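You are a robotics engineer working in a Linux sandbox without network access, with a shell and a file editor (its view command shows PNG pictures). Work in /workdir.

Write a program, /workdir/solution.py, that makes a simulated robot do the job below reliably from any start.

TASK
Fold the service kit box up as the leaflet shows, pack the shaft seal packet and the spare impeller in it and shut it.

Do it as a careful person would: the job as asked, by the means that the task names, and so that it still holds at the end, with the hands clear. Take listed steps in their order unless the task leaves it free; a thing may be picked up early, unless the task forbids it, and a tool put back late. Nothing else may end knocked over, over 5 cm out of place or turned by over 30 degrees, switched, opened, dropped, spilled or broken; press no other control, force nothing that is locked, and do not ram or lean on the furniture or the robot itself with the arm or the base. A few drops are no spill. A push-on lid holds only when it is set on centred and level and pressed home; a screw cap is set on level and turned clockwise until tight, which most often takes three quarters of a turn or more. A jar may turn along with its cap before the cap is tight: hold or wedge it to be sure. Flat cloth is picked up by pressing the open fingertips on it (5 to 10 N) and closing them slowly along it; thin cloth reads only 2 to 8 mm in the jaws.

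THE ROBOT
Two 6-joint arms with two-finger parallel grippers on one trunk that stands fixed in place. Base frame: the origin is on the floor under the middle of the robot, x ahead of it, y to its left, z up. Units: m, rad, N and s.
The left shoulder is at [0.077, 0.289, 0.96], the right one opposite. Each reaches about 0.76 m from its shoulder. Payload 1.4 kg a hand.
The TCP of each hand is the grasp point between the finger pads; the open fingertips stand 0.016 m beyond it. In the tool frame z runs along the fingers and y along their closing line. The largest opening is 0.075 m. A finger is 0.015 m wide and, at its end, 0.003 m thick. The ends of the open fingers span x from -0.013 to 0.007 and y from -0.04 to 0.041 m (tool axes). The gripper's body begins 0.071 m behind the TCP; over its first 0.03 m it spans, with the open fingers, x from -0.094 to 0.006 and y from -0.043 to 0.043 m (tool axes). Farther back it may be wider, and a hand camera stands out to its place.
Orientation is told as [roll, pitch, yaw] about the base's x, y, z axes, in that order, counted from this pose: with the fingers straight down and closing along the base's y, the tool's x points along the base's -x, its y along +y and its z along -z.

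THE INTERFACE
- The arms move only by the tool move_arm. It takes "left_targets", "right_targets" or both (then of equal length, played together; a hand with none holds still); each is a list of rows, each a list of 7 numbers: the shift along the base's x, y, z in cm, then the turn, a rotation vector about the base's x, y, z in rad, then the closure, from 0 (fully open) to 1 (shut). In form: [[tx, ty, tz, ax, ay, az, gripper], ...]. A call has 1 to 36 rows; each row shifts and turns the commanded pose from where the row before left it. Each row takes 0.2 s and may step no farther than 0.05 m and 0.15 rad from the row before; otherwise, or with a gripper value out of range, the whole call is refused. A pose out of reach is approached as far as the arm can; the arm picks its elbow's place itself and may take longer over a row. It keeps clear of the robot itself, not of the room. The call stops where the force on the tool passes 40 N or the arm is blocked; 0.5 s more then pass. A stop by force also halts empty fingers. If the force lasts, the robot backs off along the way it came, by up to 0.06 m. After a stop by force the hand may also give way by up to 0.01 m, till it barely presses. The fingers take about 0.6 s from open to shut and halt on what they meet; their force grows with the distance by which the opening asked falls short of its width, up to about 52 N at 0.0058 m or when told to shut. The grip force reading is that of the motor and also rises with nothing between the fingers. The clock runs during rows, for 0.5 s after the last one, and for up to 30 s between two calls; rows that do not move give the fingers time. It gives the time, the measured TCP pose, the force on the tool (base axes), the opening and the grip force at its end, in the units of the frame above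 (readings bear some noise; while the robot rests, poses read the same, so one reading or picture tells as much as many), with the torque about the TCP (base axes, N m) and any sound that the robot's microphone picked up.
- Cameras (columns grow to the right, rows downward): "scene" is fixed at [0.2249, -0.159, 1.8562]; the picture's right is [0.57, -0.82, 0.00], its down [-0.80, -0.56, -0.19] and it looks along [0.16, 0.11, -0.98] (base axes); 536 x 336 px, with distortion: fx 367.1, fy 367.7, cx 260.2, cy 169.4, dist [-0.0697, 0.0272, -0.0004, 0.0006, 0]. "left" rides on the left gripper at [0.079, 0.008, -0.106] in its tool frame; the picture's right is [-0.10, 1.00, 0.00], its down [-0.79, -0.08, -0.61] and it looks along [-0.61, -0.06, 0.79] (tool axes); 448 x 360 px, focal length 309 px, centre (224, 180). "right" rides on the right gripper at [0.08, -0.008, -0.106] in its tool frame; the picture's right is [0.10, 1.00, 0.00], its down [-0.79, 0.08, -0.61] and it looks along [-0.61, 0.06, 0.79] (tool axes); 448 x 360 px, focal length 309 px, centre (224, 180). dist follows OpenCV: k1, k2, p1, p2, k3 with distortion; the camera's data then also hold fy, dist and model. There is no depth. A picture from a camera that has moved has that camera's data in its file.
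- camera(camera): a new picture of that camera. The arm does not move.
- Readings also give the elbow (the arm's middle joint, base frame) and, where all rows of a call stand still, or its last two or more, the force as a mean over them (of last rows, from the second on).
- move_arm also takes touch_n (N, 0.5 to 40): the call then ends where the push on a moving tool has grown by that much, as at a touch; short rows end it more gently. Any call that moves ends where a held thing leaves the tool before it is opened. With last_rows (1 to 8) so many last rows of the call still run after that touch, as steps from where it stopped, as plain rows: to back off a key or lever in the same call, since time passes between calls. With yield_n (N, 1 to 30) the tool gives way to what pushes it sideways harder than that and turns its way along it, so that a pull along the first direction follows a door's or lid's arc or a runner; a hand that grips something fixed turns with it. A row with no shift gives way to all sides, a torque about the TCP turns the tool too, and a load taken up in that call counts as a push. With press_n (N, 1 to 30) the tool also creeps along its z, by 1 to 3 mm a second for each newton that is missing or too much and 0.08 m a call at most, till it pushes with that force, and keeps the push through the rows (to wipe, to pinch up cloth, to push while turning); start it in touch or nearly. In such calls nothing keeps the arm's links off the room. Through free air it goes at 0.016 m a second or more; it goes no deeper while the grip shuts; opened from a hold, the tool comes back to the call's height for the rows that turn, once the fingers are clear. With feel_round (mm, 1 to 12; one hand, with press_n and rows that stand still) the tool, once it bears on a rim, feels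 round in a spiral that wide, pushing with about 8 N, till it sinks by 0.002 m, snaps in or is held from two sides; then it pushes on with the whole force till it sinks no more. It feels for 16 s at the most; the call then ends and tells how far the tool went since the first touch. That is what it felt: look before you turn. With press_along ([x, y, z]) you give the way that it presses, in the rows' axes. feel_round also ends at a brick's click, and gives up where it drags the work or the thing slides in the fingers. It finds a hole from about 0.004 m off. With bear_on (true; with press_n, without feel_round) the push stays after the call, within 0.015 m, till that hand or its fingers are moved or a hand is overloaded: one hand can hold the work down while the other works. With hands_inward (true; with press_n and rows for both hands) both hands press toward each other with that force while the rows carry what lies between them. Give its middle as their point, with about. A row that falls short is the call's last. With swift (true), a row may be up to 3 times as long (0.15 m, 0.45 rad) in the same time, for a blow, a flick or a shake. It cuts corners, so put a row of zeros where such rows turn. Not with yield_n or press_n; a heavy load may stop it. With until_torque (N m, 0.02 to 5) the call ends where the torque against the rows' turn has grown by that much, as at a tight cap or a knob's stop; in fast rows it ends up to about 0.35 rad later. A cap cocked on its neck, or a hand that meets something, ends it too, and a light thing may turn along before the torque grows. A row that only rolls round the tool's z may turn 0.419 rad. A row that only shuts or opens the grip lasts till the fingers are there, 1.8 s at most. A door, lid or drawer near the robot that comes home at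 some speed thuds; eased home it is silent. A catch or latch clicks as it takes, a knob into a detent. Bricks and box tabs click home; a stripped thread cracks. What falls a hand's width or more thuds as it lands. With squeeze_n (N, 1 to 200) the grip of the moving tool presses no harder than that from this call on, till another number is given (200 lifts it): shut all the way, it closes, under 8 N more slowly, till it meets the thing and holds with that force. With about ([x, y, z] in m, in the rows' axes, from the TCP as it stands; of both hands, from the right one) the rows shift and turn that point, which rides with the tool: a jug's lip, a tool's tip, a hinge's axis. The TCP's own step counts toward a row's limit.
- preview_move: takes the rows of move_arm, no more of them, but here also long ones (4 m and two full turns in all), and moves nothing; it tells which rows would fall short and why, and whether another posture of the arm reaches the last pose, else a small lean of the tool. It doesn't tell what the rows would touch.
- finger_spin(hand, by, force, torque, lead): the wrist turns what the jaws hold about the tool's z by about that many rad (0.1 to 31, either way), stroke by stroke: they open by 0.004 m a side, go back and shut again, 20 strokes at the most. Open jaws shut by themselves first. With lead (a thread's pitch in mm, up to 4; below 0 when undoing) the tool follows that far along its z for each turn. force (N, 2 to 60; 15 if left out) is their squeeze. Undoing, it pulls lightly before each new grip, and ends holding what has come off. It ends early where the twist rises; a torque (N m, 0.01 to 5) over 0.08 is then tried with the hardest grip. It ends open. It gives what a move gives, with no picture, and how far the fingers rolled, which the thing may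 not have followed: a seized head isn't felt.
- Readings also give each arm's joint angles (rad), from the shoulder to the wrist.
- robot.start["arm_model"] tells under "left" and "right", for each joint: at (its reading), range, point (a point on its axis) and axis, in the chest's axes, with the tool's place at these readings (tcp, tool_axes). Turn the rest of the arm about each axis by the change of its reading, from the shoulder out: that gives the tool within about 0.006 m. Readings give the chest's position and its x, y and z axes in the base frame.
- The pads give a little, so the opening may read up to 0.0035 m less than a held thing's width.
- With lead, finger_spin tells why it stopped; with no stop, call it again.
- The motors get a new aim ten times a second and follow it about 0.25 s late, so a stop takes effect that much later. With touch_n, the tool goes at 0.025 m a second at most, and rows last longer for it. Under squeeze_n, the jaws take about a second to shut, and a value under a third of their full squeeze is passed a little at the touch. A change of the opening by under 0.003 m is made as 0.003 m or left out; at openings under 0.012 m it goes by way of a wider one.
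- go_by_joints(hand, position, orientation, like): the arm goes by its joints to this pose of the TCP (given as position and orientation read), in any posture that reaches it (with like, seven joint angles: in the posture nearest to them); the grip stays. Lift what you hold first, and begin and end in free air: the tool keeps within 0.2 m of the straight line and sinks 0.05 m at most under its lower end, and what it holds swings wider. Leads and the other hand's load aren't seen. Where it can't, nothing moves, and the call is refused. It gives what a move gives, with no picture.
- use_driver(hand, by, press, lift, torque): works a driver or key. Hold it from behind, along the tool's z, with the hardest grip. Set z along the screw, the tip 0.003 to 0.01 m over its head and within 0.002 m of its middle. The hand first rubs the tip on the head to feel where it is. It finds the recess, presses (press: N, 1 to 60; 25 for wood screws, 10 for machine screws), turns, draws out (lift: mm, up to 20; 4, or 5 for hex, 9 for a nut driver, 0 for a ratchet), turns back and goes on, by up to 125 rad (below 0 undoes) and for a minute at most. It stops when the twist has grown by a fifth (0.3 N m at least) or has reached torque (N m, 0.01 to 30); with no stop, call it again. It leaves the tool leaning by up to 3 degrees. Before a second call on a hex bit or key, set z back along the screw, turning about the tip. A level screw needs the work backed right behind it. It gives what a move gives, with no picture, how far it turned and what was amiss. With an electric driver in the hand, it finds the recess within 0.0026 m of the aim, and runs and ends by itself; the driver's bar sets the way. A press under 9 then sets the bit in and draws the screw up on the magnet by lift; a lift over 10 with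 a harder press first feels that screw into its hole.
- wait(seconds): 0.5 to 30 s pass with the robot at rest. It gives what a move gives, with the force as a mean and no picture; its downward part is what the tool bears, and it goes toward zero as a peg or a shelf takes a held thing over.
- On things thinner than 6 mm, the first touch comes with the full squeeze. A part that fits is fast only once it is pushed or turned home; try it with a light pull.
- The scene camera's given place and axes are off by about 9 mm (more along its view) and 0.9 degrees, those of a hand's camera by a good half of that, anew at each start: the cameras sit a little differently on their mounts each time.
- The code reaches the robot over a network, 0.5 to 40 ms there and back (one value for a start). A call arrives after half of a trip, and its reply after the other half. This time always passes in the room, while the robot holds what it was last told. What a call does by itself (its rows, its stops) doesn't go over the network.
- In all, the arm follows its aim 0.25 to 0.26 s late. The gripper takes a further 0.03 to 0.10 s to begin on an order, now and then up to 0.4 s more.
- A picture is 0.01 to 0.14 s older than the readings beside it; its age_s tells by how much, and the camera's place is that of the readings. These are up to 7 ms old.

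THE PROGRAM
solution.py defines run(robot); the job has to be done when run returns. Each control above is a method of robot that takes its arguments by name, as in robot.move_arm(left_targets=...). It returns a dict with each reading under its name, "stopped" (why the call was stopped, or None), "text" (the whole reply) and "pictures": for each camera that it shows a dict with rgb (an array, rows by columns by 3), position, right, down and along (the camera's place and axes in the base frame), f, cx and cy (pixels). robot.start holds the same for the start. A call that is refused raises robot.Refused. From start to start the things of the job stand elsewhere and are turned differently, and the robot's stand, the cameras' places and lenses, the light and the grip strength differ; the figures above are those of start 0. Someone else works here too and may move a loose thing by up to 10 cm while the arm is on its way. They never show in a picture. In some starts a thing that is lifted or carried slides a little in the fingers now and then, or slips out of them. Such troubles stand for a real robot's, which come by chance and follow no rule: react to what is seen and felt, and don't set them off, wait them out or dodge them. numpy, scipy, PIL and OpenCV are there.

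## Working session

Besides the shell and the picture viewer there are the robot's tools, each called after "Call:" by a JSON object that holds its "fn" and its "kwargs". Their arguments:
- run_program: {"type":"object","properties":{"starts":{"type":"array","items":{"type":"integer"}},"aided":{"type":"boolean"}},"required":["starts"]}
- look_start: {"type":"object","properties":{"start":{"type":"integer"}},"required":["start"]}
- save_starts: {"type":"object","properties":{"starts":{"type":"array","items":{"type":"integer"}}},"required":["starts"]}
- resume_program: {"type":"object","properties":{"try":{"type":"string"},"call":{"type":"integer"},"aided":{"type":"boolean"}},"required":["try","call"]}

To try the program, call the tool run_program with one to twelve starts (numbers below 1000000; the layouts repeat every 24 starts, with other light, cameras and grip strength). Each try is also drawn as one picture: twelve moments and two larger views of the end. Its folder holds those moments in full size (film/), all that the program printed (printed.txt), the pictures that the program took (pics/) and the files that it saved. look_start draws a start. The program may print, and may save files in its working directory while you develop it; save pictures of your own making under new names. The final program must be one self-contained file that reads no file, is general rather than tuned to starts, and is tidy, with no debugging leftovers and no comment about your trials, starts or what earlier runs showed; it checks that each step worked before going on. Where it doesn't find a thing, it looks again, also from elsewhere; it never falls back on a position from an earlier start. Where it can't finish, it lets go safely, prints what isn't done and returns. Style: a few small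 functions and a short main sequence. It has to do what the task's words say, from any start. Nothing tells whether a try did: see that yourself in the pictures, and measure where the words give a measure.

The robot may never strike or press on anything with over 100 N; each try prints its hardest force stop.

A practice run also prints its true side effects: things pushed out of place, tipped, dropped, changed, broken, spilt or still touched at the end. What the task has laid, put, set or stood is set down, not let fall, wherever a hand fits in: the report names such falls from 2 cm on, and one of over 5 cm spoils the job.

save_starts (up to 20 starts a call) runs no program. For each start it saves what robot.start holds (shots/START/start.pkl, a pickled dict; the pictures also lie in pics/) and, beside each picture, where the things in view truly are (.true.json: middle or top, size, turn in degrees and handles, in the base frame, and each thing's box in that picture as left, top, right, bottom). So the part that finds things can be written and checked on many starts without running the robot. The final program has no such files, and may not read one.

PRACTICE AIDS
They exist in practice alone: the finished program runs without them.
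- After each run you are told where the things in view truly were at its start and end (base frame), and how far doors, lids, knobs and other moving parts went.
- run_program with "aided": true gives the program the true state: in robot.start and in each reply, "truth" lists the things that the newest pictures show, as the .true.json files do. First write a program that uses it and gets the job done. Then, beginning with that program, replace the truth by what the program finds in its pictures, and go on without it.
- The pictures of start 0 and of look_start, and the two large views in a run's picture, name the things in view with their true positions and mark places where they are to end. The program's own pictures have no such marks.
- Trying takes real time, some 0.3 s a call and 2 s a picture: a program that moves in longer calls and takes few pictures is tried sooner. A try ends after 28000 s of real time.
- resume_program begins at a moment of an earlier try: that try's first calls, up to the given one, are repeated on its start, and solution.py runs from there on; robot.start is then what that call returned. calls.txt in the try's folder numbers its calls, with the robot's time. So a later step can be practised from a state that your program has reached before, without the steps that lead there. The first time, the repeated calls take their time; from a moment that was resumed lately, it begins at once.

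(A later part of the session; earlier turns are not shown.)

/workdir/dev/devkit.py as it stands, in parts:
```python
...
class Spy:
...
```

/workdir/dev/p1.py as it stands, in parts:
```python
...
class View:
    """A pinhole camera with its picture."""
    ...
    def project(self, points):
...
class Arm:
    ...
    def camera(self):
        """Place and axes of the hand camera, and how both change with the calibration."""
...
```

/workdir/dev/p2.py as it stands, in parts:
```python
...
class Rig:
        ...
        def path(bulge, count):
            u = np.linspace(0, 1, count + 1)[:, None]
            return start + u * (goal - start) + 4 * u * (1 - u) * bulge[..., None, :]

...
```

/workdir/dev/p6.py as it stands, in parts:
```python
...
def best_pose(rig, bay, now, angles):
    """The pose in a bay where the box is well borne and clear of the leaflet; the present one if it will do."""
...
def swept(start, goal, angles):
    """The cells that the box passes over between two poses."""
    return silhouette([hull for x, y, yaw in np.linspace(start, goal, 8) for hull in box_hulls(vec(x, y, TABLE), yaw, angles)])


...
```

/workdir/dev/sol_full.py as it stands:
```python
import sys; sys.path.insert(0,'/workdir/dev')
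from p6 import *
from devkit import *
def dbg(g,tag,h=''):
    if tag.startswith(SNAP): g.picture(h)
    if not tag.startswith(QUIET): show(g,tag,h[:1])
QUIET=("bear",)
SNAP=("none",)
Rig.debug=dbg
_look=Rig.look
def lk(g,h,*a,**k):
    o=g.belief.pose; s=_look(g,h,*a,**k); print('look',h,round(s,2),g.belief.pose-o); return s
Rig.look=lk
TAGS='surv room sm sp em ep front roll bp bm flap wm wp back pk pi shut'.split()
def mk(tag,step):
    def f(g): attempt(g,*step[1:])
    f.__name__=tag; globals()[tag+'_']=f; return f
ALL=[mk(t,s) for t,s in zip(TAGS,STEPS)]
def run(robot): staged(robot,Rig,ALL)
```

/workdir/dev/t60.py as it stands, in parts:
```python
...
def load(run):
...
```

```bash
cd /workdir; cat dev/p1b.py
```

```text
from p1 import *


# ---------------------------------------------------------------- the table seen from above

CELL = 4.0
GRID = np.stack([*np.meshgrid(np.arange(0, 1000, CELL), np.arange(-600, 720, CELL), indexing="ij"),
                 np.full((250, 330), TABLE)], -1)


def cells(points):
    """Column and row in the grid."""
    return ((points[..., :2] - GRID[0, 0, :2]) / CELL)[..., ::-1]


def disc(radius):
    return cv2.getStructuringElement(cv2.MORPH_ELLIPSE, (2 * int(radius) + 1,) * 2)


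def grown(mask, radius):
    return cv2.dilate(mask.astype(np.uint8), disc(radius)) > 0


def blobs(mask, smallest_radius):
    """The connected parts of a mask, largest first, without what is thin."""
    _, labels, stats, _ = cv2.connectedComponentsWithStats(
        cv2.morphologyEx(mask.astype(np.uint8), cv2.MORPH_OPEN, disc(smallest_radius)))
    return [labels == 1 + i for i in np.argsort(-stats[1:, cv2.CC_STAT_AREA])[:12]]


def filled(mask):
    """The convex hull of a mask."""
    hull = np.zeros(mask.shape, np.uint8)
    if mask.any():
        cv2.fillConvexPoly(hull, cv2.convexHull(cv2.findNonZero(mask.astype(np.uint8))), 1)
    return hull > 0


def distance_to(mask):
    return CELL * np.minimum(cv2.distanceTransform((~mask).astype(np.uint8), cv2.DIST_L2, 5), 500)


def table_tones(warmth, lightness, yellowness):
    """The tones of the table, which is the coolest large and bright area."""
    bright = lightness > np.percentile(lightness, 90) - 0.6
    counts, edges = np.histogram(warmth[bright], np.arange(-0.6, 1, 0.01))
    counts = gaussian_filter(counts.astype(float), 1.5)
    peaks = (counts >= np.roll(counts, 1)) & (counts >= np.roll(counts, -1)) & (counts > 0.3 * counts.max())
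    tone = edges[peaks.argmax()] + 0.005
    plain = bright & (np.abs(warmth - tone) < 0.03)
    return (tone, np.median(lightness[plain]), np.median(yellowness[plain])) if plain.any() else (0, 0, 0)


SIZES = {"packet": vec(70, 50, 18), "impeller": vec(54, 54, 16)}


def item_hulls(item, origin, yaw):
    """The corners of the packet, or points round the impeller's two rims."""
    if item == "packet":
        rim = np.array([heading(a) for a in (45, 135, 225, 315)]) * SIZES[item] / np.sqrt(2)
    else:
        rim = np.array([heading(a) for a in range(0, 360, 30)]) * SIZES[item] / 2
    return [vec(*origin[:2], TABLE) + np.r_[rim, rim + SIZES[item] * Z] @ turn(Z, yaw).T]


def silhouette(hulls, eye=1e7 * Z):
    """The grid cells that convex pieces hide from an eye, or else that lie under them."""
    mask = np.zeros(GRID.shape[:2], np.uint8)
    for hull in hulls:
        ray = hull - eye
        spots = cells(eye + ray * (TABLE - eye[2]) / np.minimum(ray[:, 2:], -10))
        cv2.fillConvexPoly(mask, cv2.convexHull(np.round(16 * spots).astype(np.int32)), 1, shift=4)
    return mask > 0


def lookup(image, points, outside=0.0):
    return sample(image, cells(points), outside)


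class Overview:
    """A picture laid out on the table's plane, in tones relative to the table's own."""

    def __init__(self, view, height, hidden, bare):
        self.eye = view.position - (height - TABLE) * Z
        uv = view.project(GRID + (height - TABLE) * Z)
        self.seen = (sample(hidden.astype(np.float32), uv, 1) < 0.5) & ((GRID - self.eye) @ view.axes[:, 2] > 30)
        warmth, lightness, yellowness = (sample(image, uv) for image in tones(view))
        self.clipped, glare = sample(view.rgb.max(2), uv) > 244, sample(view.rgb[..., 2], uv) > 246
        white = sample(view.rgb[..., 1], uv) > 244
        if bare is None or np.sum(bare & self.seen & ~glare) < 300:
            bare = (GRID[..., 0] > 300) & (GRID[..., 0] < 750) & (np.abs(GRID[..., 1]) < 400)
        bare = bare & self.seen & ~glare
        tone = table_tones(warmth[bare], lightness[bare], yellowness[bare]) if bare.any() else (0, 0, 0)
        self.warmth = np.where(glare, 0, warmth - tone[0])
        self.lightness, self.yellowness = lightness - tone[1], yellowness - tone[2]
        white &= self.lightness > 0.15
        self.glint = white & ~grown(cv2.morphologyEx(white.astype(np.uint8), cv2.MORPH_OPEN, disc(9)), 4)
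        pale = np.interp(sample(view.rgb[..., 0], uv), (235, 252), (0.33, 0.2))
        self.card = np.where(self.lightness > -1.6, np.clip((self.warmth - pale) / 0.1, -1, 1), -0.3) * self.seen

    def match(self, evidence, hulls, origin, yaws, within):
        """The place and yaw at which a thing's silhouette covers the most evidence, and how much of it agrees."""
        column, row = np.clip(np.round(cells(origin)), 0, vec(*GRID.shape[1::-1]) - 1).astype(int)
        origin, best = GRID[row, column], (-np.inf,)
        near = np.pad((np.linalg.norm(GRID - origin, axis=2) < within)[1:-1, 1:-1], 1)
        for yaw in yaws:
            shape = silhouette(hulls(origin, yaw), self.eye)
            kernel = 2 * shape.astype(np.float32) - grown(shape, 4)
            rows, columns = np.nonzero(kernel)
            top, left = rows.min(initial=row), columns.min(initial=column)
            kernel = kernel[top:rows.max(initial=row) + 1, left:columns.max(initial=column) + 1]
            response = cv2.filter2D(evidence.astype(np.float32), -1, kernel, anchor=(int(column - left), int(row - top)),
                                    borderType=cv2.BORDER_CONSTANT)
            i, j = np.unravel_index(np.where(near, response, -np.inf).argmax(), near.shape)
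            if response[i, j] > best[0]:
                best = response[i, j], yaw, GRID[i, j] + CELL * vec(peak(*response[i - 1:i + 2, j]), peak(*response[i, j - 1:j + 2]), 0)
        _, yaw, place = best
        shape = silhouette(hulls(place, yaw), self.eye)
        return place, yaw, np.sum(evidence[shape] > 0.3) / max(np.sum(shape & self.seen), 0.4 * shape.sum(), 1)

    def find_box(self, origin, yaws, angles, within):
        return self.match(self.card, lambda place, yaw: box_hulls(place, yaw, angles), origin, yaws, within)

    def find_angle(self, belief, panel):
        """The angle of one crease that best explains where card is seen; near the expected one if in doubt."""
        def evidence(angle):
            angles = np.where(np.array(NAMES) == panel, angle, belief.angles)
            shape = silhouette(box_hulls(vec(*belief.x[:2], TABLE), belief.x[3], angles), self.eye)
            return self.card[shape].sum() - 0.5 * abs(angle - belief.angle(panel))

        return max(range(-40 * ("ear" in panel), 111, 5), key=evidence)

    def find_item(self, item, origin, allowed, within, far=False):
        """The blue packet or the brass impeller, which may glint white; from afar, brass can't be told from card."""
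        brass = np.maximum(self.warmth - 0.05 if far else self.yellowness - 0.1, self.glint)
        colour = -self.warmth - 0.06 if item == "packet" else brass
        solid = cv2.morphologyEx(np.clip(colour / 0.08, 0, 1) * (self.seen & allowed), cv2.MORPH_CLOSE, disc(2))
        evidence = (1.3 * solid - 0.3) * (self.seen & allowed)
        for reach in (within, 30):
            origin, yaw, agrees = self.match(evidence, lambda place, yaw: item_hulls(item, place, yaw), origin,
                                             range(0, 180 if item == "packet" else 1, 4), reach)
        return origin, yaw, agrees

    def find_table(self, box):
        """The bare part of the table's top that is in view, round the cells that the box hides."""
        bare = self.seen & (self.lightness > -0.6) & (np.abs(self.warmth) < 0.06)
        near = grown(box, 25)
        return max(blobs(bare | box, 3), key=lambda blob: np.sum(blob & bare & near), default=box) & ~grown(box, 3)

    def find_leaflet(self, box, table):
        cream = self.seen & (self.lightness > -0.6) & (self.warmth > 0.08) & ~grown(box, 5)
        cream &= filled(table | (GRID[..., 0] + GRID[..., 1] / 2 > 700))
        cream = cv2.morphologyEx(cream.astype(np.uint8), cv2.MORPH_OPEN, disc(1)) > 0
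        parts, near = blobs(cream | grown(cream, 10) & self.clipped, 2), distance_to(box) < 350
        return filled(max(parts, key=lambda part: np.sum(part & near & filled(table)), default=np.zeros_like(box)))
```

```bash
cd /workdir; cat dev/t42.py; for r in 1201 1217 1216; do grep -B4 -A1 'inside packet' runs/127_start$r/log.txt | head -7 | cut -c1-150; done
```

```text
import sys,pickle,numpy as np,cv2
run=sys.argv[1]; ns=list(map(int,sys.argv[2:]))
P=pickle.load(open(f'/workdir/runs/{run}/pics.pkl','rb'))
ims=[]
for p in P:
    if p['n'] in ns:
        im=cv2.resize(p['pic']['rgb'][...,::-1].copy(),(448,360)); cv2.putText(im,f"{p['n']} {p['cam']}",(5,20),0,0.7,(0,0,255),2); ims.append(im)
while len(ims)%3: ims.append(ims[0]*0)
cv2.imwrite('/workdir/dev/out/m.png',np.vstack([np.hstack(ims[i:i+3]) for i in range(0,len(ims),3)]))
print([p['n'] for p in P if min(ns)-10<p['n']<max(ns)+10])
563 carried r:34,4,82 P1,1,-3 w49.2 g16
565 set r:29,0,6 P1,1,-5 w49.2 g16
peer right 0.75 [210  24]
look right 0.96 [1.7 1.7 0.2]
inside packet [48.4  2.5 -3.3] 0.72
570 == pk box[429  45 741] 7 t0 s-=90 be-=87 bk=40 fe-=90 w-=94 fr=90 tp=86 s+=89 in=94 be+=88 w+=94 fl=67 fe+=90 | est[426.3  47.5 743.3   7.8] s-=89
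--
567 carried r:32,4,83 P2,1,-4 w49.1 g16
569 set r:29,2,5 P1,1,-4 w49.1 g16
peer right 0.75 [210  24]
look right 0.8 [ 0.1 -0.6 -0.1]
inside packet [45.5 -9.3 -3.5] 0.81
574 == pk box[426  54 741] 9 t0 bk=41 s-=90 be-=88 s+=89 be+=88 fr=90 tp=88 fe-=90 fe+=90 w-=96 w+=93 fl=72 in=92 | est[422.3  47.9 743.5   8.4] s-=89
--
838 carried r:27,-1,69 P1,1,0 w51.5 g17
840 set r:32,2,4 P0,1,-4 w49.0 g17 box[417  26 741] 1 t0 bk=38
peer right 0.87 [210  12]
look right 0.85 [ 7.4  0.8 -2.5]
inside packet [55.5  6.6 -2.5] 0.71
845 == pk box[417  26 741] 1 t0 bk=38 be+=88 s+=89 w+=99 be-=88 w-=96 s-=91 fl=74 fr=90 fe+=90 fe-=90 in=93 tp=86 | est[414.7  15.5 742.5  -0.3] s-=92
--
```

```bash
cd /workdir; python dev/t42.py 127_start1201 566 567 568 569; cp dev/out/m.png dev/out/m1.png; python dev/t42.py 127_start1217 570 571 572 573; cp dev/out/m.png dev/out/m2.png; python dev/t42.py 127_start1216 841 842 843 844; cp dev/out/m.png dev/out/m3.png; python -c "
import cv2,numpy as np
cv2.imwrite('dev/out/m.png',np.hstack([cv2.imread(f'dev/out/m{i}.png')[:360,:448] for i in (1,2,3)]))"
```

```text
[559, 563, 568, 572, 576]
[563, 567, 572, 576, 580]
[834, 838, 843, 847, 849, 853]
```

View /workdir/dev/out/m.png

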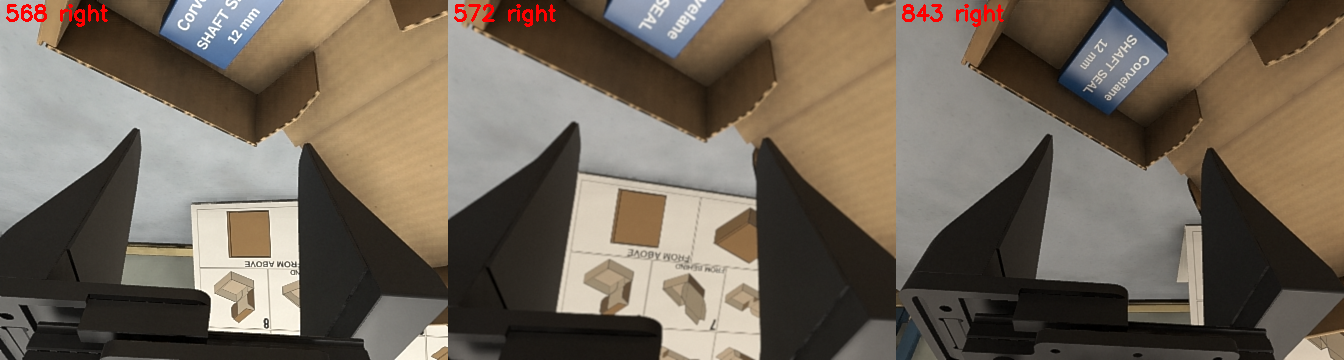

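```bash
cd /workdir; ls runs/126_start1201 | head; wc -l runs/126_start1201/calls.txt; grep -n 'squeeze' runs/126_start1201/calls.txt | tail -14 | cut -c1-260; ls runs/126_start1201/pics | tail -40 | tr '\n' ' '
```

```text
calls.txt
film
film.png
pics
printed.txt
solution.py
709 runs/126_start1201/calls.txt
681_scene.json 681_scene.png 683_left.json 683_left.png 686_right.json 686_right.png 691_left.json 691_left.png 693_left.json 693_left.png 701_scene.json 701_scene.png 703_right.json 703_right.png 706_right.json 706_right.png 711_left.json 711_left.png 713_left.json 713_left.png 721_scene.json 721_scene.png 723_left.json 723_left.png 726_right.json 726_right.png 731_left.json 731_left.png 733_left.json 733_left.png 741_scene.json 741_scene.png 743_left.json 743_left.png 746_right.json 746_right.png 751_left.json 751_left.png 753_left.json 753_left.png 
```

```bash
cd /workdir; sed -n '470,535p' runs/126_start1201/calls.txt | cut -c1-200; ls runs/126_start1201/pics | grep png | awk -F_ '$1>400 && $1<600' | tr '\n' ' '
```

```text
470 926.0 s move_arm
471 931.0 s move_arm
472 931.0 s camera
473 939.5 s move_arm
474 942.5 s move_arm
475 942.5 s camera
476 946.5 s move_arm
477 951.2 s move_arm
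478 954.2 s wait
479 957.0 s move_arm
480 958.1 s move_arm
481 959.2 s move_arm
482 960.4 s move_arm
483 961.5 s move_arm
484 962.6 s move_arm
485 963.5 s move_arm
486 964.5 s move_arm
487 965.4 s move_arm
488 966.3 s move_arm
489 967.2 s move_arm
490 968.2 s move_arm
491 969.1 s move_arm
492 970.0 s move_arm
493 971.0 s move_arm
494 971.9 s move_arm
495 973.4 s move_arm
496 974.3 s move_arm
497 978.1 s move_arm
498 982.0 s move_arm
499 982.1 s camera
500 985.3 s move_arm
501 991.9 s move_arm
502 991.9 s camera
503 992.3 s camera
504 996.4 s move_arm
505 996.4 s camera
506 998.2 s move_arm
507 1002.0 s move_arm
508 1002.8 s move_arm
509 1005.7 s move_arm
510 1007.2 s move_arm
511 1010.0 s move_arm
512 1010.0 s camera
513 1013.6 s move_arm
514 1017.5 s move_arm
515 1017.5 s camera
516 1019.3 s move_arm
517 1023.1 s move_arm
518 1024.2 s move_arm
519 1026.4 s move_arm
520 1026.4 s camera
521 1027.8 s move_arm
522 1027.8 s camera
523 1029.4 s move_arm
524 1031.1 s move_arm
525 1035.2 s move_arm
526 1037.3 s move_arm
527 1042.1 s move_arm
528 1043.7 s move_arm
529 1046.6 s move_arm
530 1046.7 s camera
531 1049.2 s move_arm
532 1049.2 s camera
533 1051.9 s move_arm
534 1055.8 s move_arm
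535 1055.8 s camera
405_left.png 408_scene.png 409_scene.png 411_left.png 418_left.png 420_scene.png 421_scene.png 423_left.png 430_left.png 433_left.png 436_right.png 484_right.png 487_scene.png 489_right.png 492_left.png 495_right.png 517_right.png 521_right.png 524_left.png 549_left.png 552_scene.png 553_scene.png 555_left.png 562_left.png 565_right.png 570_left.png 572_left.png 581_scene.png 583_left.png 586_right.png 591_left.png 593_left.png 
```

```bash
cd /workdir; cat > solution.py <<'E'
import sys; sys.path.insert(0,'/workdir/dev')
from devkit import *
def run(robot):
    s=Spy(robot); print({k:v for k,v in robot.start.items() if 'width' in k or 'force' in k})
    s.camera(camera='left'); s.camera(camera='right'); s.camera(camera='scene')
    print({n:round(t['now']) for n,t in s.T.items() if 'now' in t})
E
```

```text
(no output)
```

Call:
{"fn": "resume_program", "kwargs": {"try": "126_start1201", "call": 528, "aided": true}}

```text
start 1201: the program ran to its end; ended at 1044 s after 3 calls; force stops 0; side effects: none; picture: runs/128_start1201/film.png
truly, at the start (base frame, m): service kit box middle [0.421, 0.169, 0.741], turned 25.0 degrees; shaft seal packet middle [0.524, -0.183, 0.749], turned -166.0 degrees; service kit box inside top [0.42, 0.171, 0.743], turned 25.0 degrees; spare impeller middle [0.451, -0.123, 0.748], turned 144.0 degrees; service kit box left side middle [0.319, 0.121, 0.741], turned to -0.0 degrees (shut 90.0, open 0.0); service kit box left back ear middle [0.275, 0.214, 0.741], turned to 0.0 degrees (shut 90.0, open 0.0); service kit box back wall middle [0.377, 0.263, 0.741], turned to -0.0 degrees (shut 90.0, open 0.0); service kit box left front ear middle [0.363, 0.028, 0.741], turned to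 -0.0 degrees (shut 90.0, open 0.0); service kit box left lid wing middle [0.241, 0.31, 0.741], turned to 0.0 degrees (shut 90.0, open 0.0); service kit box front wall middle [0.465, 0.076, 0.741], turned to -0.0 degrees (shut 90.0, open 0.0); service kit box lid middle [0.335, 0.351, 0.741], turned to 0.0 degrees (shut 90.0, open 0.0); service kit box wall top middle [0.478, 0.049, 0.741], turned to -0.0 degrees (shut 90.0, open 0.0); service kit box right side middle [0.523, 0.218, 0.741], turned to -0.0 degrees (shut 90.0, open 0.0); service kit box inner wall middle [0.491, 0.023, 0.741], turned to -0.0 degrees (shut 90.0, open 0.0); service kit box right back ear middle [0.479, 0.311, 0.741], turned to 0.0 degrees (shut 90.0, open 0.0); service kit box right lid wing middle [0.426, 0.398, 0.741], turned to 0.0 degrees (shut 90.0, open 0.0)
truly, at the end (base frame, m): service kit box middle [0.433, 0.042, 0.741], turned 8.0 degrees; shaft seal packet middle [0.53, -0.245, 0.749], turned -170.0 degrees; service kit box inside top [0.432, 0.044, 0.743], turned 8.0 degrees; spare impeller middle [0.613, -0.326, 0.748], turned 113.0 degrees; service kit box lid flap middle [0.393, 0.325, 0.759], turned to 52.0 degrees (shut 90.0, open 0.0); service kit box lid middle [0.405, 0.241, 0.742], turned to -0.0 degrees (shut 90.0, open 0.0); service kit box right lid wing middle [0.482, 0.256, 0.761], turned to 99.1 degrees (shut 90.0, open 0.0); service kit box left lid wing middle [0.326, 0.234, 0.762], turned to 98.0 degrees (shut 90.0, open 0.0); service kit box back wall middle [0.418, 0.144, 0.742], turned to 0.0 degrees (shut 90.0, open 0.0); service kit box right back ear middle [0.479, 0.124, 0.768], turned to 86.7 degrees (shut 90.0, open 0.0); service kit box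 left back ear middle [0.365, 0.108, 0.768], turned to 87.0 degrees (shut 90.0, open 0.0); leaflet middle [0.614, 0.429, 0.873], turned -37.0 degrees; service kit box right side middle [0.519, 0.054, 0.768], turned to 89.2 degrees (shut 90.0, open 0.0); service kit box left side middle [0.347, 0.03, 0.768], turned to 89.6 degrees (shut 90.0, open 0.0); service kit box wall top middle [0.443, -0.031, 0.795], turned to 89.5 degrees (shut 90.0, open 0.0); service kit box front wall middle [0.443, -0.034, 0.768], turned to 89.5 degrees (shut 90.0, open 0.0)
truly, parts that move: service kit box left side turns from 90 (shut) to 0 (open) degrees: -0 at the start, -0 to 149.9 on the way, 89.6 at the end; service kit box left back ear turns from 90 (shut) to 0 (open) degrees: 0 at the start, -40.9 to 147 on the way, 87 at the end; service kit box back wall turns from 90 (shut) to 0 (open) degrees: -0 at the start, -2.2 to 0.2 on the way, 0 at the end; service kit box left front ear turns from 90 (shut) to 0 (open) degrees: -0 at the start, -41 to 148 on the way, 89.6 at the end; service kit box left lid wing turns from 90 (shut) to 0 (open) degrees: 0 at the start, 0 to 170.1 on the way, 98 at the end; service kit box front wall turns from 90 (shut) to 0 (open) degrees: -0 at the start, -0 to 90.5 on the way, 89.5 at the end; service kit box lid turns from 90 (shut) to 0 (open) degrees: 0 at the start, -0.2 to 3.4 on the way, -0 at the end; service kit box wall top turns from 90 (shut) to 0 (open) degrees: -0 at the start, -0.1 to 98.4 on the way, 89.5 at the end
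{'left_contact_force': [1.1, -0.5, 1.2], 'left_mean force': [0.57, -0.65, 0.71], 'left_gripper_width': 0.0304, 'left_grasp_force': 0.1, 'right_contact_force': [3.1, 0.7, 0.5], 'right_mean force': [2.42, 0.29, 0.86], 'right_gripper_width': 0.0749, 'right_grasp_force': 0.0}
{'flap': 52, 'lid': 0, 'wing+': 99, 'wing-': 98, 'back': 0, 'back ear+': 87, 'back ear-': 87, 'side+': 89, 'side-': 90, 'inner': 90, 'top': 90, 'front ear+': 90, 'front': 90}
```

Call:
{"fn": "resume_program", "kwargs": {"try": "126_start1201", "call": 524, "aided": true}}

```text
start 1201: the program ran to its end; ended at 1031 s after 3 calls; force stops 0; side effects: kit box flap is still touched; kit box left side is still touched; picture: runs/129_start1201/film.png
truly, at the start (base frame, m): service kit box middle [0.421, 0.169, 0.741], turned 25.0 degrees; shaft seal packet middle [0.524, -0.183, 0.749], turned -166.0 degrees; service kit box inside top [0.42, 0.171, 0.743], turned 25.0 degrees; spare impeller middle [0.451, -0.123, 0.748], turned 144.0 degrees; service kit box left side middle [0.319, 0.121, 0.741], turned to -0.0 degrees (shut 90.0, open 0.0); service kit box left back ear middle [0.275, 0.214, 0.741], turned to 0.0 degrees (shut 90.0, open 0.0); service kit box back wall middle [0.377, 0.263, 0.741], turned to -0.0 degrees (shut 90.0, open 0.0); service kit box left front ear middle [0.363, 0.028, 0.741], turned to -0.0 degrees (shut 90.0, open 0.0); service kit box left lid wing middle [0.241, 0.31, 0.741], turned to 0.0 degrees (shut 90.0, open 0.0); service kit box front wall middle [0.465, 0.076, 0.741], turned to -0.0 degrees (shut 90.0, open 0.0); service kit box lid middle [0.335, 0.351, 0.741], turned to 0.0 degrees (shut 90.0, open 0.0); service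 kit box wall top middle [0.478, 0.049, 0.741], turned to -0.0 degrees (shut 90.0, open 0.0); service kit box right side middle [0.523, 0.218, 0.741], turned to -0.0 degrees (shut 90.0, open 0.0); service kit box inner wall middle [0.491, 0.023, 0.741], turned to -0.0 degrees (shut 90.0, open 0.0); service kit box right back ear middle [0.479, 0.311, 0.741], turned to 0.0 degrees (shut 90.0, open 0.0); service kit box right lid wing middle [0.426, 0.398, 0.741], turned to 0.0 degrees (shut 90.0, open 0.0)
truly, at the end (base frame, m): service kit box middle [0.432, 0.042, 0.741], turned 8.0 degrees; shaft seal packet middle [0.53, -0.245, 0.749], turned -170.0 degrees; service kit box inside top [0.432, 0.044, 0.743], turned 8.0 degrees; spare impeller middle [0.613, -0.326, 0.748], turned 113.0 degrees; service kit box lid flap middle [0.393, 0.327, 0.757], turned to 46.0 degrees (shut 90.0, open 0.0); service kit box left side middle [0.347, 0.03, 0.768], turned to 89.6 degrees (shut 90.0, open 0.0); service kit box lid middle [0.405, 0.241, 0.742], turned to -0.1 degrees (shut 90.0, open 0.0); service kit box right lid wing middle [0.482, 0.255, 0.761], turned to 99.1 degrees (shut 90.0, open 0.0); service kit box wall top middle [0.443, -0.031, 0.795], turned to 89.5 degrees (shut 90.0, open 0.0); service kit box front wall middle [0.443, -0.034, 0.768], turned to 89.5 degrees (shut 90.0, open 0.0); service kit box left back ear middle [0.365, 0.108, 0.768], turned to 87.1 degrees (shut 90.0, open 0.0); service kit box left lid wing middle [0.326, 0.234, 0.762], turned to 98.0 degrees (shut 90.0, open 0.0); service kit box back wall middle [0.418, 0.144, 0.742], turned to 0.0 degrees (shut 90.0, open 0.0); service kit box right side middle [0.519, 0.054, 0.768],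 turned to 89.2 degrees (shut 90.0, open 0.0); service kit box right back ear middle [0.479, 0.124, 0.768], turned to 86.7 degrees (shut 90.0, open 0.0); leaflet middle [0.614, 0.429, 0.873], turned -37.0 degrees
truly, parts that move: service kit box left side turns from 90 (shut) to 0 (open) degrees: -0 at the start, -0 to 149.9 on the way, 89.6 at the end; service kit box left back ear turns from 90 (shut) to 0 (open) degrees: 0 at the start, -40.9 to 147 on the way, 87.1 at the end; service kit box back wall turns from 90 (shut) to 0 (open) degrees: -0 at the start, -2.2 to 0.2 on the way, 0 at the end; service kit box left front ear turns from 90 (shut) to 0 (open) degrees: -0 at the start, -41 to 148 on the way, 89.6 at the end; service kit box left lid wing turns from 90 (shut) to 0 (open) degrees: 0 at the start, 0 to 170.1 on the way, 98 at the end; service kit box front wall turns from 90 (shut) to 0 (open) degrees: -0 at the start, -0 to 90.5 on the way, 89.5 at the end; service kit box lid turns from 90 (shut) to 0 (open) degrees: 0 at the start, -0.2 to 3.4 on the way, -0.1 at the end; service kit box wall top turns from 90 (shut) to 0 (open) degrees: -0 at the start, -0.1 to 98.4 on the way, 89.5 at the end
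{'left_contact_force': [-4.4, -0.2, 3.3], 'left_gripper_width': 0.0511, 'left_grasp_force': 0.0, 'right_contact_force': [-1.1, -0.5, 10.0], 'right_gripper_width': 0.0025, 'right_grasp_force': 25.2}
{'flap': 46, 'side-': 90, 'front ear-': 90, 'lid': 0, 'wing+': 99, 'inner': 90, 'top': 90, 'front': 90, 'back ear-': 87, 'wing-': 98, 'front ear+': 90, 'back': 0, 'side+': 89, 'back ear+': 87}
```

```bash
cd /workdir; ls runs/129_start1201/pics | tail; python -c "
import cv2,glob,numpy as np
f=sorted(glob.glob('runs/129_start1201/pics/*.png'))[-3:]+['runs/126_start1201/pics/'+n for n in ('570_left.png','572_left.png','436_right.png')]
ims=[cv2.resize(cv2.imread(x),(560,450)) for x in f]; print(f)
cv2.imwrite('dev/out/m.png',np.vstack([np.hstack(ims[:3]),np.hstack(ims[3:])]))"
```

```text
581_left.json
581_left.png
582_right.json
582_right.png
583_scene.json
583_scene.png
['runs/129_start1201/pics/581_left.png', 'runs/129_start1201/pics/582_right.png', 'runs/129_start1201/pics/583_scene.png', 'runs/126_start1201/pics/570_left.png', 'runs/126_start1201/pics/572_left.png', 'runs/126_start1201/pics/436_right.png']
```

View /workdir/dev/out/m.png

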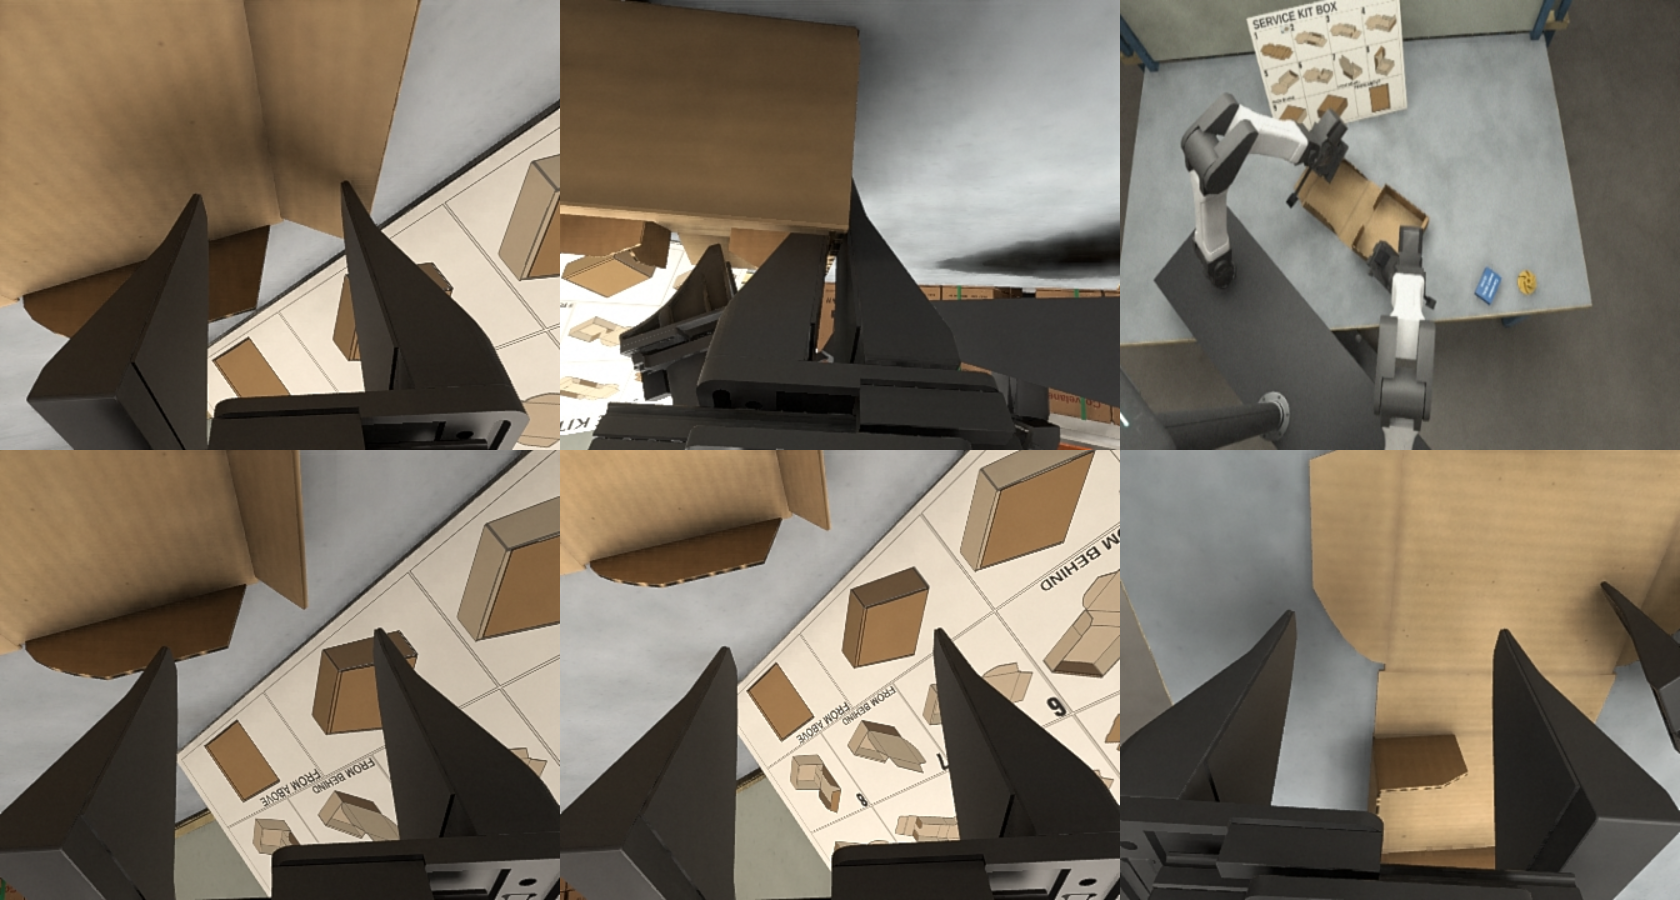

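```bash
cd /workdir; cp dev/sol_full.py solution.py; for p in p1 p1b p2 p3 p4 p5 p6; do cp dev/$p.py dev/${p}_129.py; done; cat > dev/t63.py <<'E'
"leaflet's true place along a run"
import sys,glob,pickle,numpy as np
for b in sys.argv[1:]:
  for f in sorted(glob.glob(f'/workdir/runs/{b}_*/pics.pkl')):
    P=pickle.load(open(f,'rb')); o=[]; last=None
    for p in P:
        t=p['T'].get('leaflet')
        if t:
            v=np.r_[np.array(t['centre'][:2])*1000,t['yaw']]
            if last is None or np.abs(v-last).max()>1.5: o.append(f"{p['n']}:{v.round().astype(int)}"); last=v
    print(f.split('/')[3],*o)
E
python dev/t63.py 127 124 121; tail -38 dev/out/new.txt
```

```text
127_start1201 3:[614 429 -37]
127_start1211 3:[592 266 -40] 742:[624 295 -48] 773:[625 297 -49]
127_start1212 3:[631 403 -39]
127_start1213 3:[483 451 -26]
127_start1214 3:[621 453 -39]
127_start1215 35:[ 851  114 -104]
127_start1216 3:[509 473 -46]
127_start1217 3:[677 366 -60]
124_start51 3:[589 451 -30]
124_start54 35:[708 472 -52]
124_start55 312:[789 272 -93]
124_start56 3:[593 562 -32]
124_start57 3:[555 391 -41]
124_start59 3:[592 266 -40] 692:[624 297 -49]
124_start62 3:[621 452 -39]
124_start63 35:[ 851  114 -104]
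124_start68 309:[844 155 -82]
124_start69 38:[771 264 -49]
124_start70 3:[555 493 -32]
124_start71 35:[770 184 -81]
121_start27 3:[589 451 -30]
121_start30 35:[708 472 -52]
121_start31 314:[789 272 -93]
121_start32 3:[593 562 -32]
121_start33 3:[555 391 -41]
121_start35 3:[592 266 -40] 497:[625 295 -49]
121_start38 3:[621 452 -39]
121_start39
121_start44
121_start45 38:[771 264 -49]
121_start46 3:[555 493 -32]
121_start47 35:[770 184 -81]
120_start22 [100  89  97  89  95  94  95  68  88  91] err [14.  -3.   2.3 -0.8] chi [3.8 3.6] 5s
120_start28 [ 96  95  93  93  96  95  88  87 100  93] err [ 1.1 -1.7  0.2 -0.1] chi [2.3 2.7] 5s
120_start4 [96 82 96  0 94 88 87 89 98 94] err [-2.  -0.9  1.1  0.1] chi [2.8 3.2] 5s
120_start46 [95 91 92 86 94 97 89 77 91 84] err [13.5 -2.2  2.5 -0.7] chi [3.7 2.7] 5s
120_start52 [93 73 96 68 84 89 93 87 97 84] err [-0.5  0.1  1.4 -0.1] chi [3.2 3.2] 5s
120_start6 [95 59 96  0 97 91 77 88 98 94] err [-3.6 -3.9  1.8 -0.5] chi [2.5 2.5] 5s
121_start27 [98 96 89 97 72 95 54 97 98 96] err [-3.6 -7.5  2.5 -0.5] chi [3.4 3.5] 5s
121_start30 [99 81 96 86 97 97 87 87 98 97] err [-4.6 -5.   0.6 -0.1] chi [3.1 3.6] 5s
121_start31 [94 96 77 91 97 99 87 97 97 99] err [ 1.2 -8.8  2.5 -1.2] chi [2.3 3.1] 5s
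121_start32 [82 91 79 86 97 98 93 95 98 93] err [ 0.3 -2.  -0.1 -0.5] chi [2.4 4. ] 5s
121_start33 [95 93 73 52 59 93 73 88 87 91] err [ 4.2  2.9 -0.2  0.3] chi [3. 2.] 5s
121_start35 [ 95  83  95  86  92  94  95 100  97  96] err [-12.6   5.7   0.9   2.4] chi [3.4 2.3] 5s
121_start38 [98 95 93 99 58 92 87 86 91 98] err [12.1 -7.2  1.6 -1.1] chi [2.8 2.5] 4s
121_start39 [ 93  96  98  86  95  99  93 100  83  96] err [-1.8  0.5 -0.3  0.2] chi [2.6 4. ] 4s
121_start44 [ 93 100  90  94  99  97  89  95  99  96] err [2.8 1.4 1.9 0.8] chi [2.4 2.6] 5s
121_start45 [89 99 97 96  0 96 88 92 98 79] err [  6.3 -10.2   2.2  -1.5] chi [3.1 2.7] 5s
121_start46 [96 89 98 88 99 98 90 80 82 75] err [13.5 -2.9  1.7 -0.7] chi [3.7 2.7] 5s
121_start47 [88 89 90 97 78 95 93 88 93 99] err [-6.2 -6.2  1.9 -0.3] chi [2.2 2.6] 5s
124_start51 [99 90 99 95 88 87 81 97 98 99] err [-2.7 -4.4  2.1 -0.3] chi [2.8 3.4] 5s
124_start54 [98 83 96 55 99 87 77 86 97 94] err [-4.9 -2.3  1.5 -0.1] chi [3.9 3.3] 4s
124_start55 [94 95 91 91 96 97 95 97 98 97] err [ 0.  -9.   3.2 -1.2] chi [3.1 2.9] 5s
124_start56 [96 95 86 99 94 97 92 94 99 98] err [ 2.1 -3.8  2.1 -0.6] chi [2.7 4.4] 5s
124_start57 [97 81 96  0 95 94 74 94 87 89] err [ 1.9 -0.7 -0.  -0.3] chi [2.9 1.9] 5s
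124_start59 [ 95  79  96  79  95  94  92 100  96  97] err [-13.5   5.    0.9   2.3] chi [3.4 2.4] 5s
124_start62 [98 98 95 86 83 83 97 74 98 80] err [10.1 -7.1  0.5 -1.8] chi [3.  2.7] 5s
124_start63 [97 96 99 92 93 98 91 94 94 75] err [-1.  -4.8  0.6 -0.2] chi [2.6 3.6] 5s
124_start68 [ 81 100  92  98  95  94  82  99  98  99] err [1.4 2.6 1.2 0.7] chi [2.4 2.2] 5s
124_start69 [93 89 93 89 96 88 89 92 87 98] err [ 6.6 -7.   0.2 -1.7] chi [2.3 2.2] 5s
124_start70 [95 94 93  0 97 92 91 85 82 93] err [ 9.8 -2.5  1.3 -0.5] chi [2.5 2.4] 5s
124_start71 [93 89 94 98 79 92 93 88 90 90] err [-2.5 -6.2  1.8 -0.7] chi [1.5 2.3] 5s
127_start1201 [94 96 88 98 96 94 72 95 86 88] err [-3.3  2.9  0.7  0.9] chi [2.1 2.4] 5s
127_start1211 [91 80 93 91 93 94 85 83 89 88] err [-12.7   5.5   0.1   2.7] chi [4.  4.1] 5s
127_start1212 [98 93 96  0 92 94 80 99 99 92] err [-4.7  5.1  1.   0.7] chi [2.9 2.9] 5s
127_start1213 [98 74 96 98 77 78 83 85 97 96] err [ 8.6 -4.   1.7 -0.9] chi [3.3 3.2] 5s
127_start1214 [96 95 90 92 79 79 98 81 92 98] err [10.2 -4.8  2.  -1.1] chi [2.4 2.5] 5s
127_start1215 [ 95  79 100  91  97 100  94  98  90  97] err [-1.7 -2.5  1.6  0.2] chi [2.9 3.8] 5s
127_start1216 [ 98  97  92  97  95 100  89  99  96  88] err [  4.5 -13.5   0.3  -2.9] chi [5.  4.1] 5s
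127_start1217 [92 96 92 84 99 95 83 91 87 93] err [-0.1 -4.5  3.1 -0.5] chi [2.7 4.1] 4s
```

```bash
cd /workdir; for x in "127_start1211 742" "124_start59 692" "121_start35 497"; do set -- $x; echo "--- $1"; grep -E '^[0-9]+ ==|^bring|^slide ' runs/$1/log.txt | cut -c1-90 | tail -16; python - <<E
import pickle,numpy as np
P=pickle.load(open('runs/$1/pics.pkl','rb'))
print([(p['n'],p['cam'][0],round(p['T']['leaflet']['centre'][0]*1000)) for p in P if abs(p['n']-$2)<40])
E
done
```

```text
--- 127_start1211
540 == bm box[435 -53 742] 37 t0 s+=89 be+=87 s-=89 fr=90 be-=88 ld=1 fe+=90 tp=84 fe-=90 
569 == flap box[435 -54 742] 36 t0 s+=89 be+=87 s-=89 fr=90 be-=88 fe+=90 tp=84 fe-=90 in=
bring wing- [426.7 -43.2  38.2] [490.7 -71.9  34.8]
slide right 1.36 [-86.5  -9.6  26.5] [ 32.5 -62.2   0. ] -3
684 == wm box[498 -84 742] 33 t0 s+=89 be+=87 s-=90 fr=90 be-=88 fe+=90 tp=84 fe-=90 in=95
bring wing+ [488.5 -74.8  34.7] [434.5 -69.8  25.1]
slide left 1.35 [-86.5   9.6  26.5] [-41.5  35.    0. ] -10
728 == wp box[446 -77 742] 24 t0 s+=89 be+=87 s-=90 fr=90 be-=87 fe+=90 tp=84 w+=94 fe-=90
bring back [436.1 -67.5  25.2] [422.3  48.1   8. ]
slide left 1.43 [-86.5  48.   26.5] [ 36.7 110.5   0. ] -17
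775 == back box[431  33 741] 6 t0 bk=42 s+=89 be+=87 s-=90 fr=90 be-=88 ld=0 fe+=90 tp=84 
bring lid [419.1  40.6   8. ] [383.8  -8.3  23.6]
slide left 1.44 [-86.5  -9.6  26.5] [-41.8 -43.6   0. ] 16
800 == pk box[399 -15 741] 22 t0 bk=40 s+=89 be+=87 s-=90 fr=90 be-=88 fe+=90 tp=84 w+=94 
813 == pi box[399 -14 741] 22 t0 bk=40 s+=89 be+=87 s-=90 fr=90 be-=88 fe+=90 tp=84 w+=94 
866 == shut box[399 -16 741] 22 t0 bk=88 s+=90 be+=90 s-=90 fr=90 be-=90 ld=92 fe+=90 tp=8
[(725, 'l', 592), (729, 's', 592), (730, 's', 592), (732, 'l', 592), (739, 'l', 592), (742, 'r', 624), (747, 'l', 624), (773, 'l', 625), (776, 's', 625), (777, 's', 625), (779, 'l', 625)]
--- 124_start59
349 == bm box[430 -44 742] 36 t0 bk=-1 s+=89 be+=88 s-=90 be-=87 fr=90 ld=1 fe+=90 tp=86 f
378 == flap box[430 -45 742] 36 t0 s+=89 be+=88 s-=90 be-=87 fr=90 fe+=90 tp=86 fe-=90 in=
bring wing- [417.3 -34.   37.1] [495.9 -64.8  35.9]
slide right 1.36 [-86.5  -9.6  26.5] [ 44.1 -72.    0. ] -1
634 == wm box[512 -75 742] 35 t0 s+=89 be+=87 s-=90 be-=87 fr=90 fe+=90 tp=86 fe-=90 in=94
bring wing+ [500.  -64.2  36.3] [434.5 -69.8  25.1]
slide left 1.35 [-86.5   9.6  26.5] [-56.1  34.3   0. ] -11
678 == wp box[445 -78 742] 24 t0 s+=89 be+=87 s-=90 be-=87 fr=90 fe+=90 tp=86 w+=96 fe-=90
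bring back [437.1 -69.8  25.4] [422.3  48.1   8. ]
slide left 1.43 [-86.5  48.   26.5] [ 37.2 112.9   0. ] -17
725 == back box[430  37 741] 7 t0 bk=42 s+=89 be+=88 s-=90 be-=87 fr=90 ld=0 fe+=90 tp=86 
bring lid [418.   45.6   8.7] [386.4  -7.   22.4]
slide left 1.44 [-86.5  -9.6  26.5] [-39.2 -47.2   0. ] 14
762 == pk box[400 -16 741] 21 t0 bk=40 s+=89 be+=88 s-=90 be-=87 fr=90 fe+=90 tp=86 w+=96 
775 == pi box[400 -16 741] 20 t0 bk=40 s+=89 be+=88 s-=90 be-=87 fr=90 fe+=90 tp=86 w+=96 
828 == shut box[400 -17 741] 21 t0 bk=88 s+=90 be+=90 s-=90 be-=90 fr=90 ld=92 fe+=90 tp=8
[(675, 'l', 592), (679, 's', 592), (680, 's', 592), (682, 'l', 592), (689, 'l', 592), (692, 'r', 624), (697, 'l', 624), (723, 'l', 625), (726, 's', 625), (727, 's', 625), (729, 'l', 625)]
--- 121_start35
bring flap [359.1 -25.2  30. ] [419.8 -33.5  38.4]
slide left 1.5 [-86.5  28.8  26.5] [ 48.3 -37.6   0. ] 8
341 == bm box[429 -48 742] 36 t0 s+=89 be+=80 fe+=90 fr=90 ld=1 tp=81 s-=89 be-=88 in=98 f
370 == flap box[429 -48 742] 35 t0 s+=89 be+=80 fe+=90 fr=90 tp=81 s-=89 be-=88 in=98 fl=7
bring wing- [418.2 -36.1  37.1] [495.9 -64.8  35.9]
slide right 1.36 [-86.5  -9.6  26.5] [ 44.6 -69.8   0. ] -1
439 == wm box[506 -77 742] 35 t0 s+=89 be+=80 fe+=90 fr=90 tp=81 s-=90 be-=88 in=98 fl=76 
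bring wing+ [495.1 -63.6  36. ] [434.5 -69.8  25.1]
slide left 1.41 [-86.5  48.   26.5] [-52.7  30.6   0. ] -11
483 == wp box[446 -80 742] 24 t0 s+=89 be+=80 fe+=90 fr=90 w+=100 tp=81 s-=90 be-=88 in=98
bring back [433.8 -66.6  25.7] [422.3  48.1   8. ]
slide left 1.43 [-86.5  48.   26.5] [ 39.4 108.4   0. ] -18
bring back [413.1  41.    9.6] [440.  -29.3   0.1]
slide left 1.73 [-86.5  28.8  26.5] [ 14.9 -73.8   0. ] -9
bring back [440.6 -45.4   1.4] [440.  -29.3   0.1]
slide right 2.05 [-86.5  28.8  26.5] [-0.2 16.1  0. ] -1
[(480, 'l', 592), (484, 's', 592), (485, 's', 592), (487, 'l', 592), (494, 'l', 592), (497, 'r', 625), (502, 'l', 625), (528, 'l', 625), (530, 's', 625), (532, 'l', 625), (535, 'r', 625)]
```

```bash
cd /workdir; cat > dev/t64.py <<'E'
import sys,pickle,numpy as np,cv2
sys.path.insert(0,'/workdir/dev')
from p6 import *
ims=[]
for run in sys.argv[1:]:
    rig,_,T,n=pickle.load(open(f'/workdir/dev/ck/{run}_wp.pkl','rb'))
    P=pickle.load(open(f'/workdir/runs/{run}/pics.pkl','rb'))
    pic=[p for p in P if p['cam']=='scene'][0]['pic']
    view=View(pic,1000*np.array(pic['position'])+rig.scene_shift); uv=view.project(GRID).astype(np.float32)
    im=cv2.remap(pic['rgb'][...,::-1].copy(),uv[...,0],uv[...,1],1)
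    goal=best_pose(rig,'back',rig.belief.pose,rig.belief.angles); print(run,goal,T.get('leaflet'))
    for m,c in ((rig.leaflet,(0,0,255)),(rig.table,(255,0,0)),(swept(goal,goal,rig.belief.angles),(0,255,0))):
        cs,_=cv2.findContours(m.astype(np.uint8),cv2.RETR_EXTERNAL,1); cv2.drawContours(im,cs,-1,c,1)
    ims.append(cv2.resize(im[::-1,::-1],None,fx=2.4,fy=2.4))
cv2.imwrite('/workdir/dev/out/m.png',np.hstack(ims))
E
python dev/t64.py 127_start1211 124_start59
```

```text
127_start1211 [422.31256439  48.12068487   8.01338534] {'name': 'leaflet', 'centre': [0.592, 0.266, 0.873], 'size': [0.42, 0.193, 0.265], 'yaw': -40.0, 'tilt': 0, 'foot_top_z': [0.74, 1.005]}
124_start59 [422.31256439  48.12068487   8.01338534] {'name': 'leaflet', 'centre': [0.592, 0.266, 0.873], 'size': [0.42, 0.193, 0.265], 'yaw': -40.0, 'tilt': 0, 'foot_top_z': [0.74, 1.005]}
```

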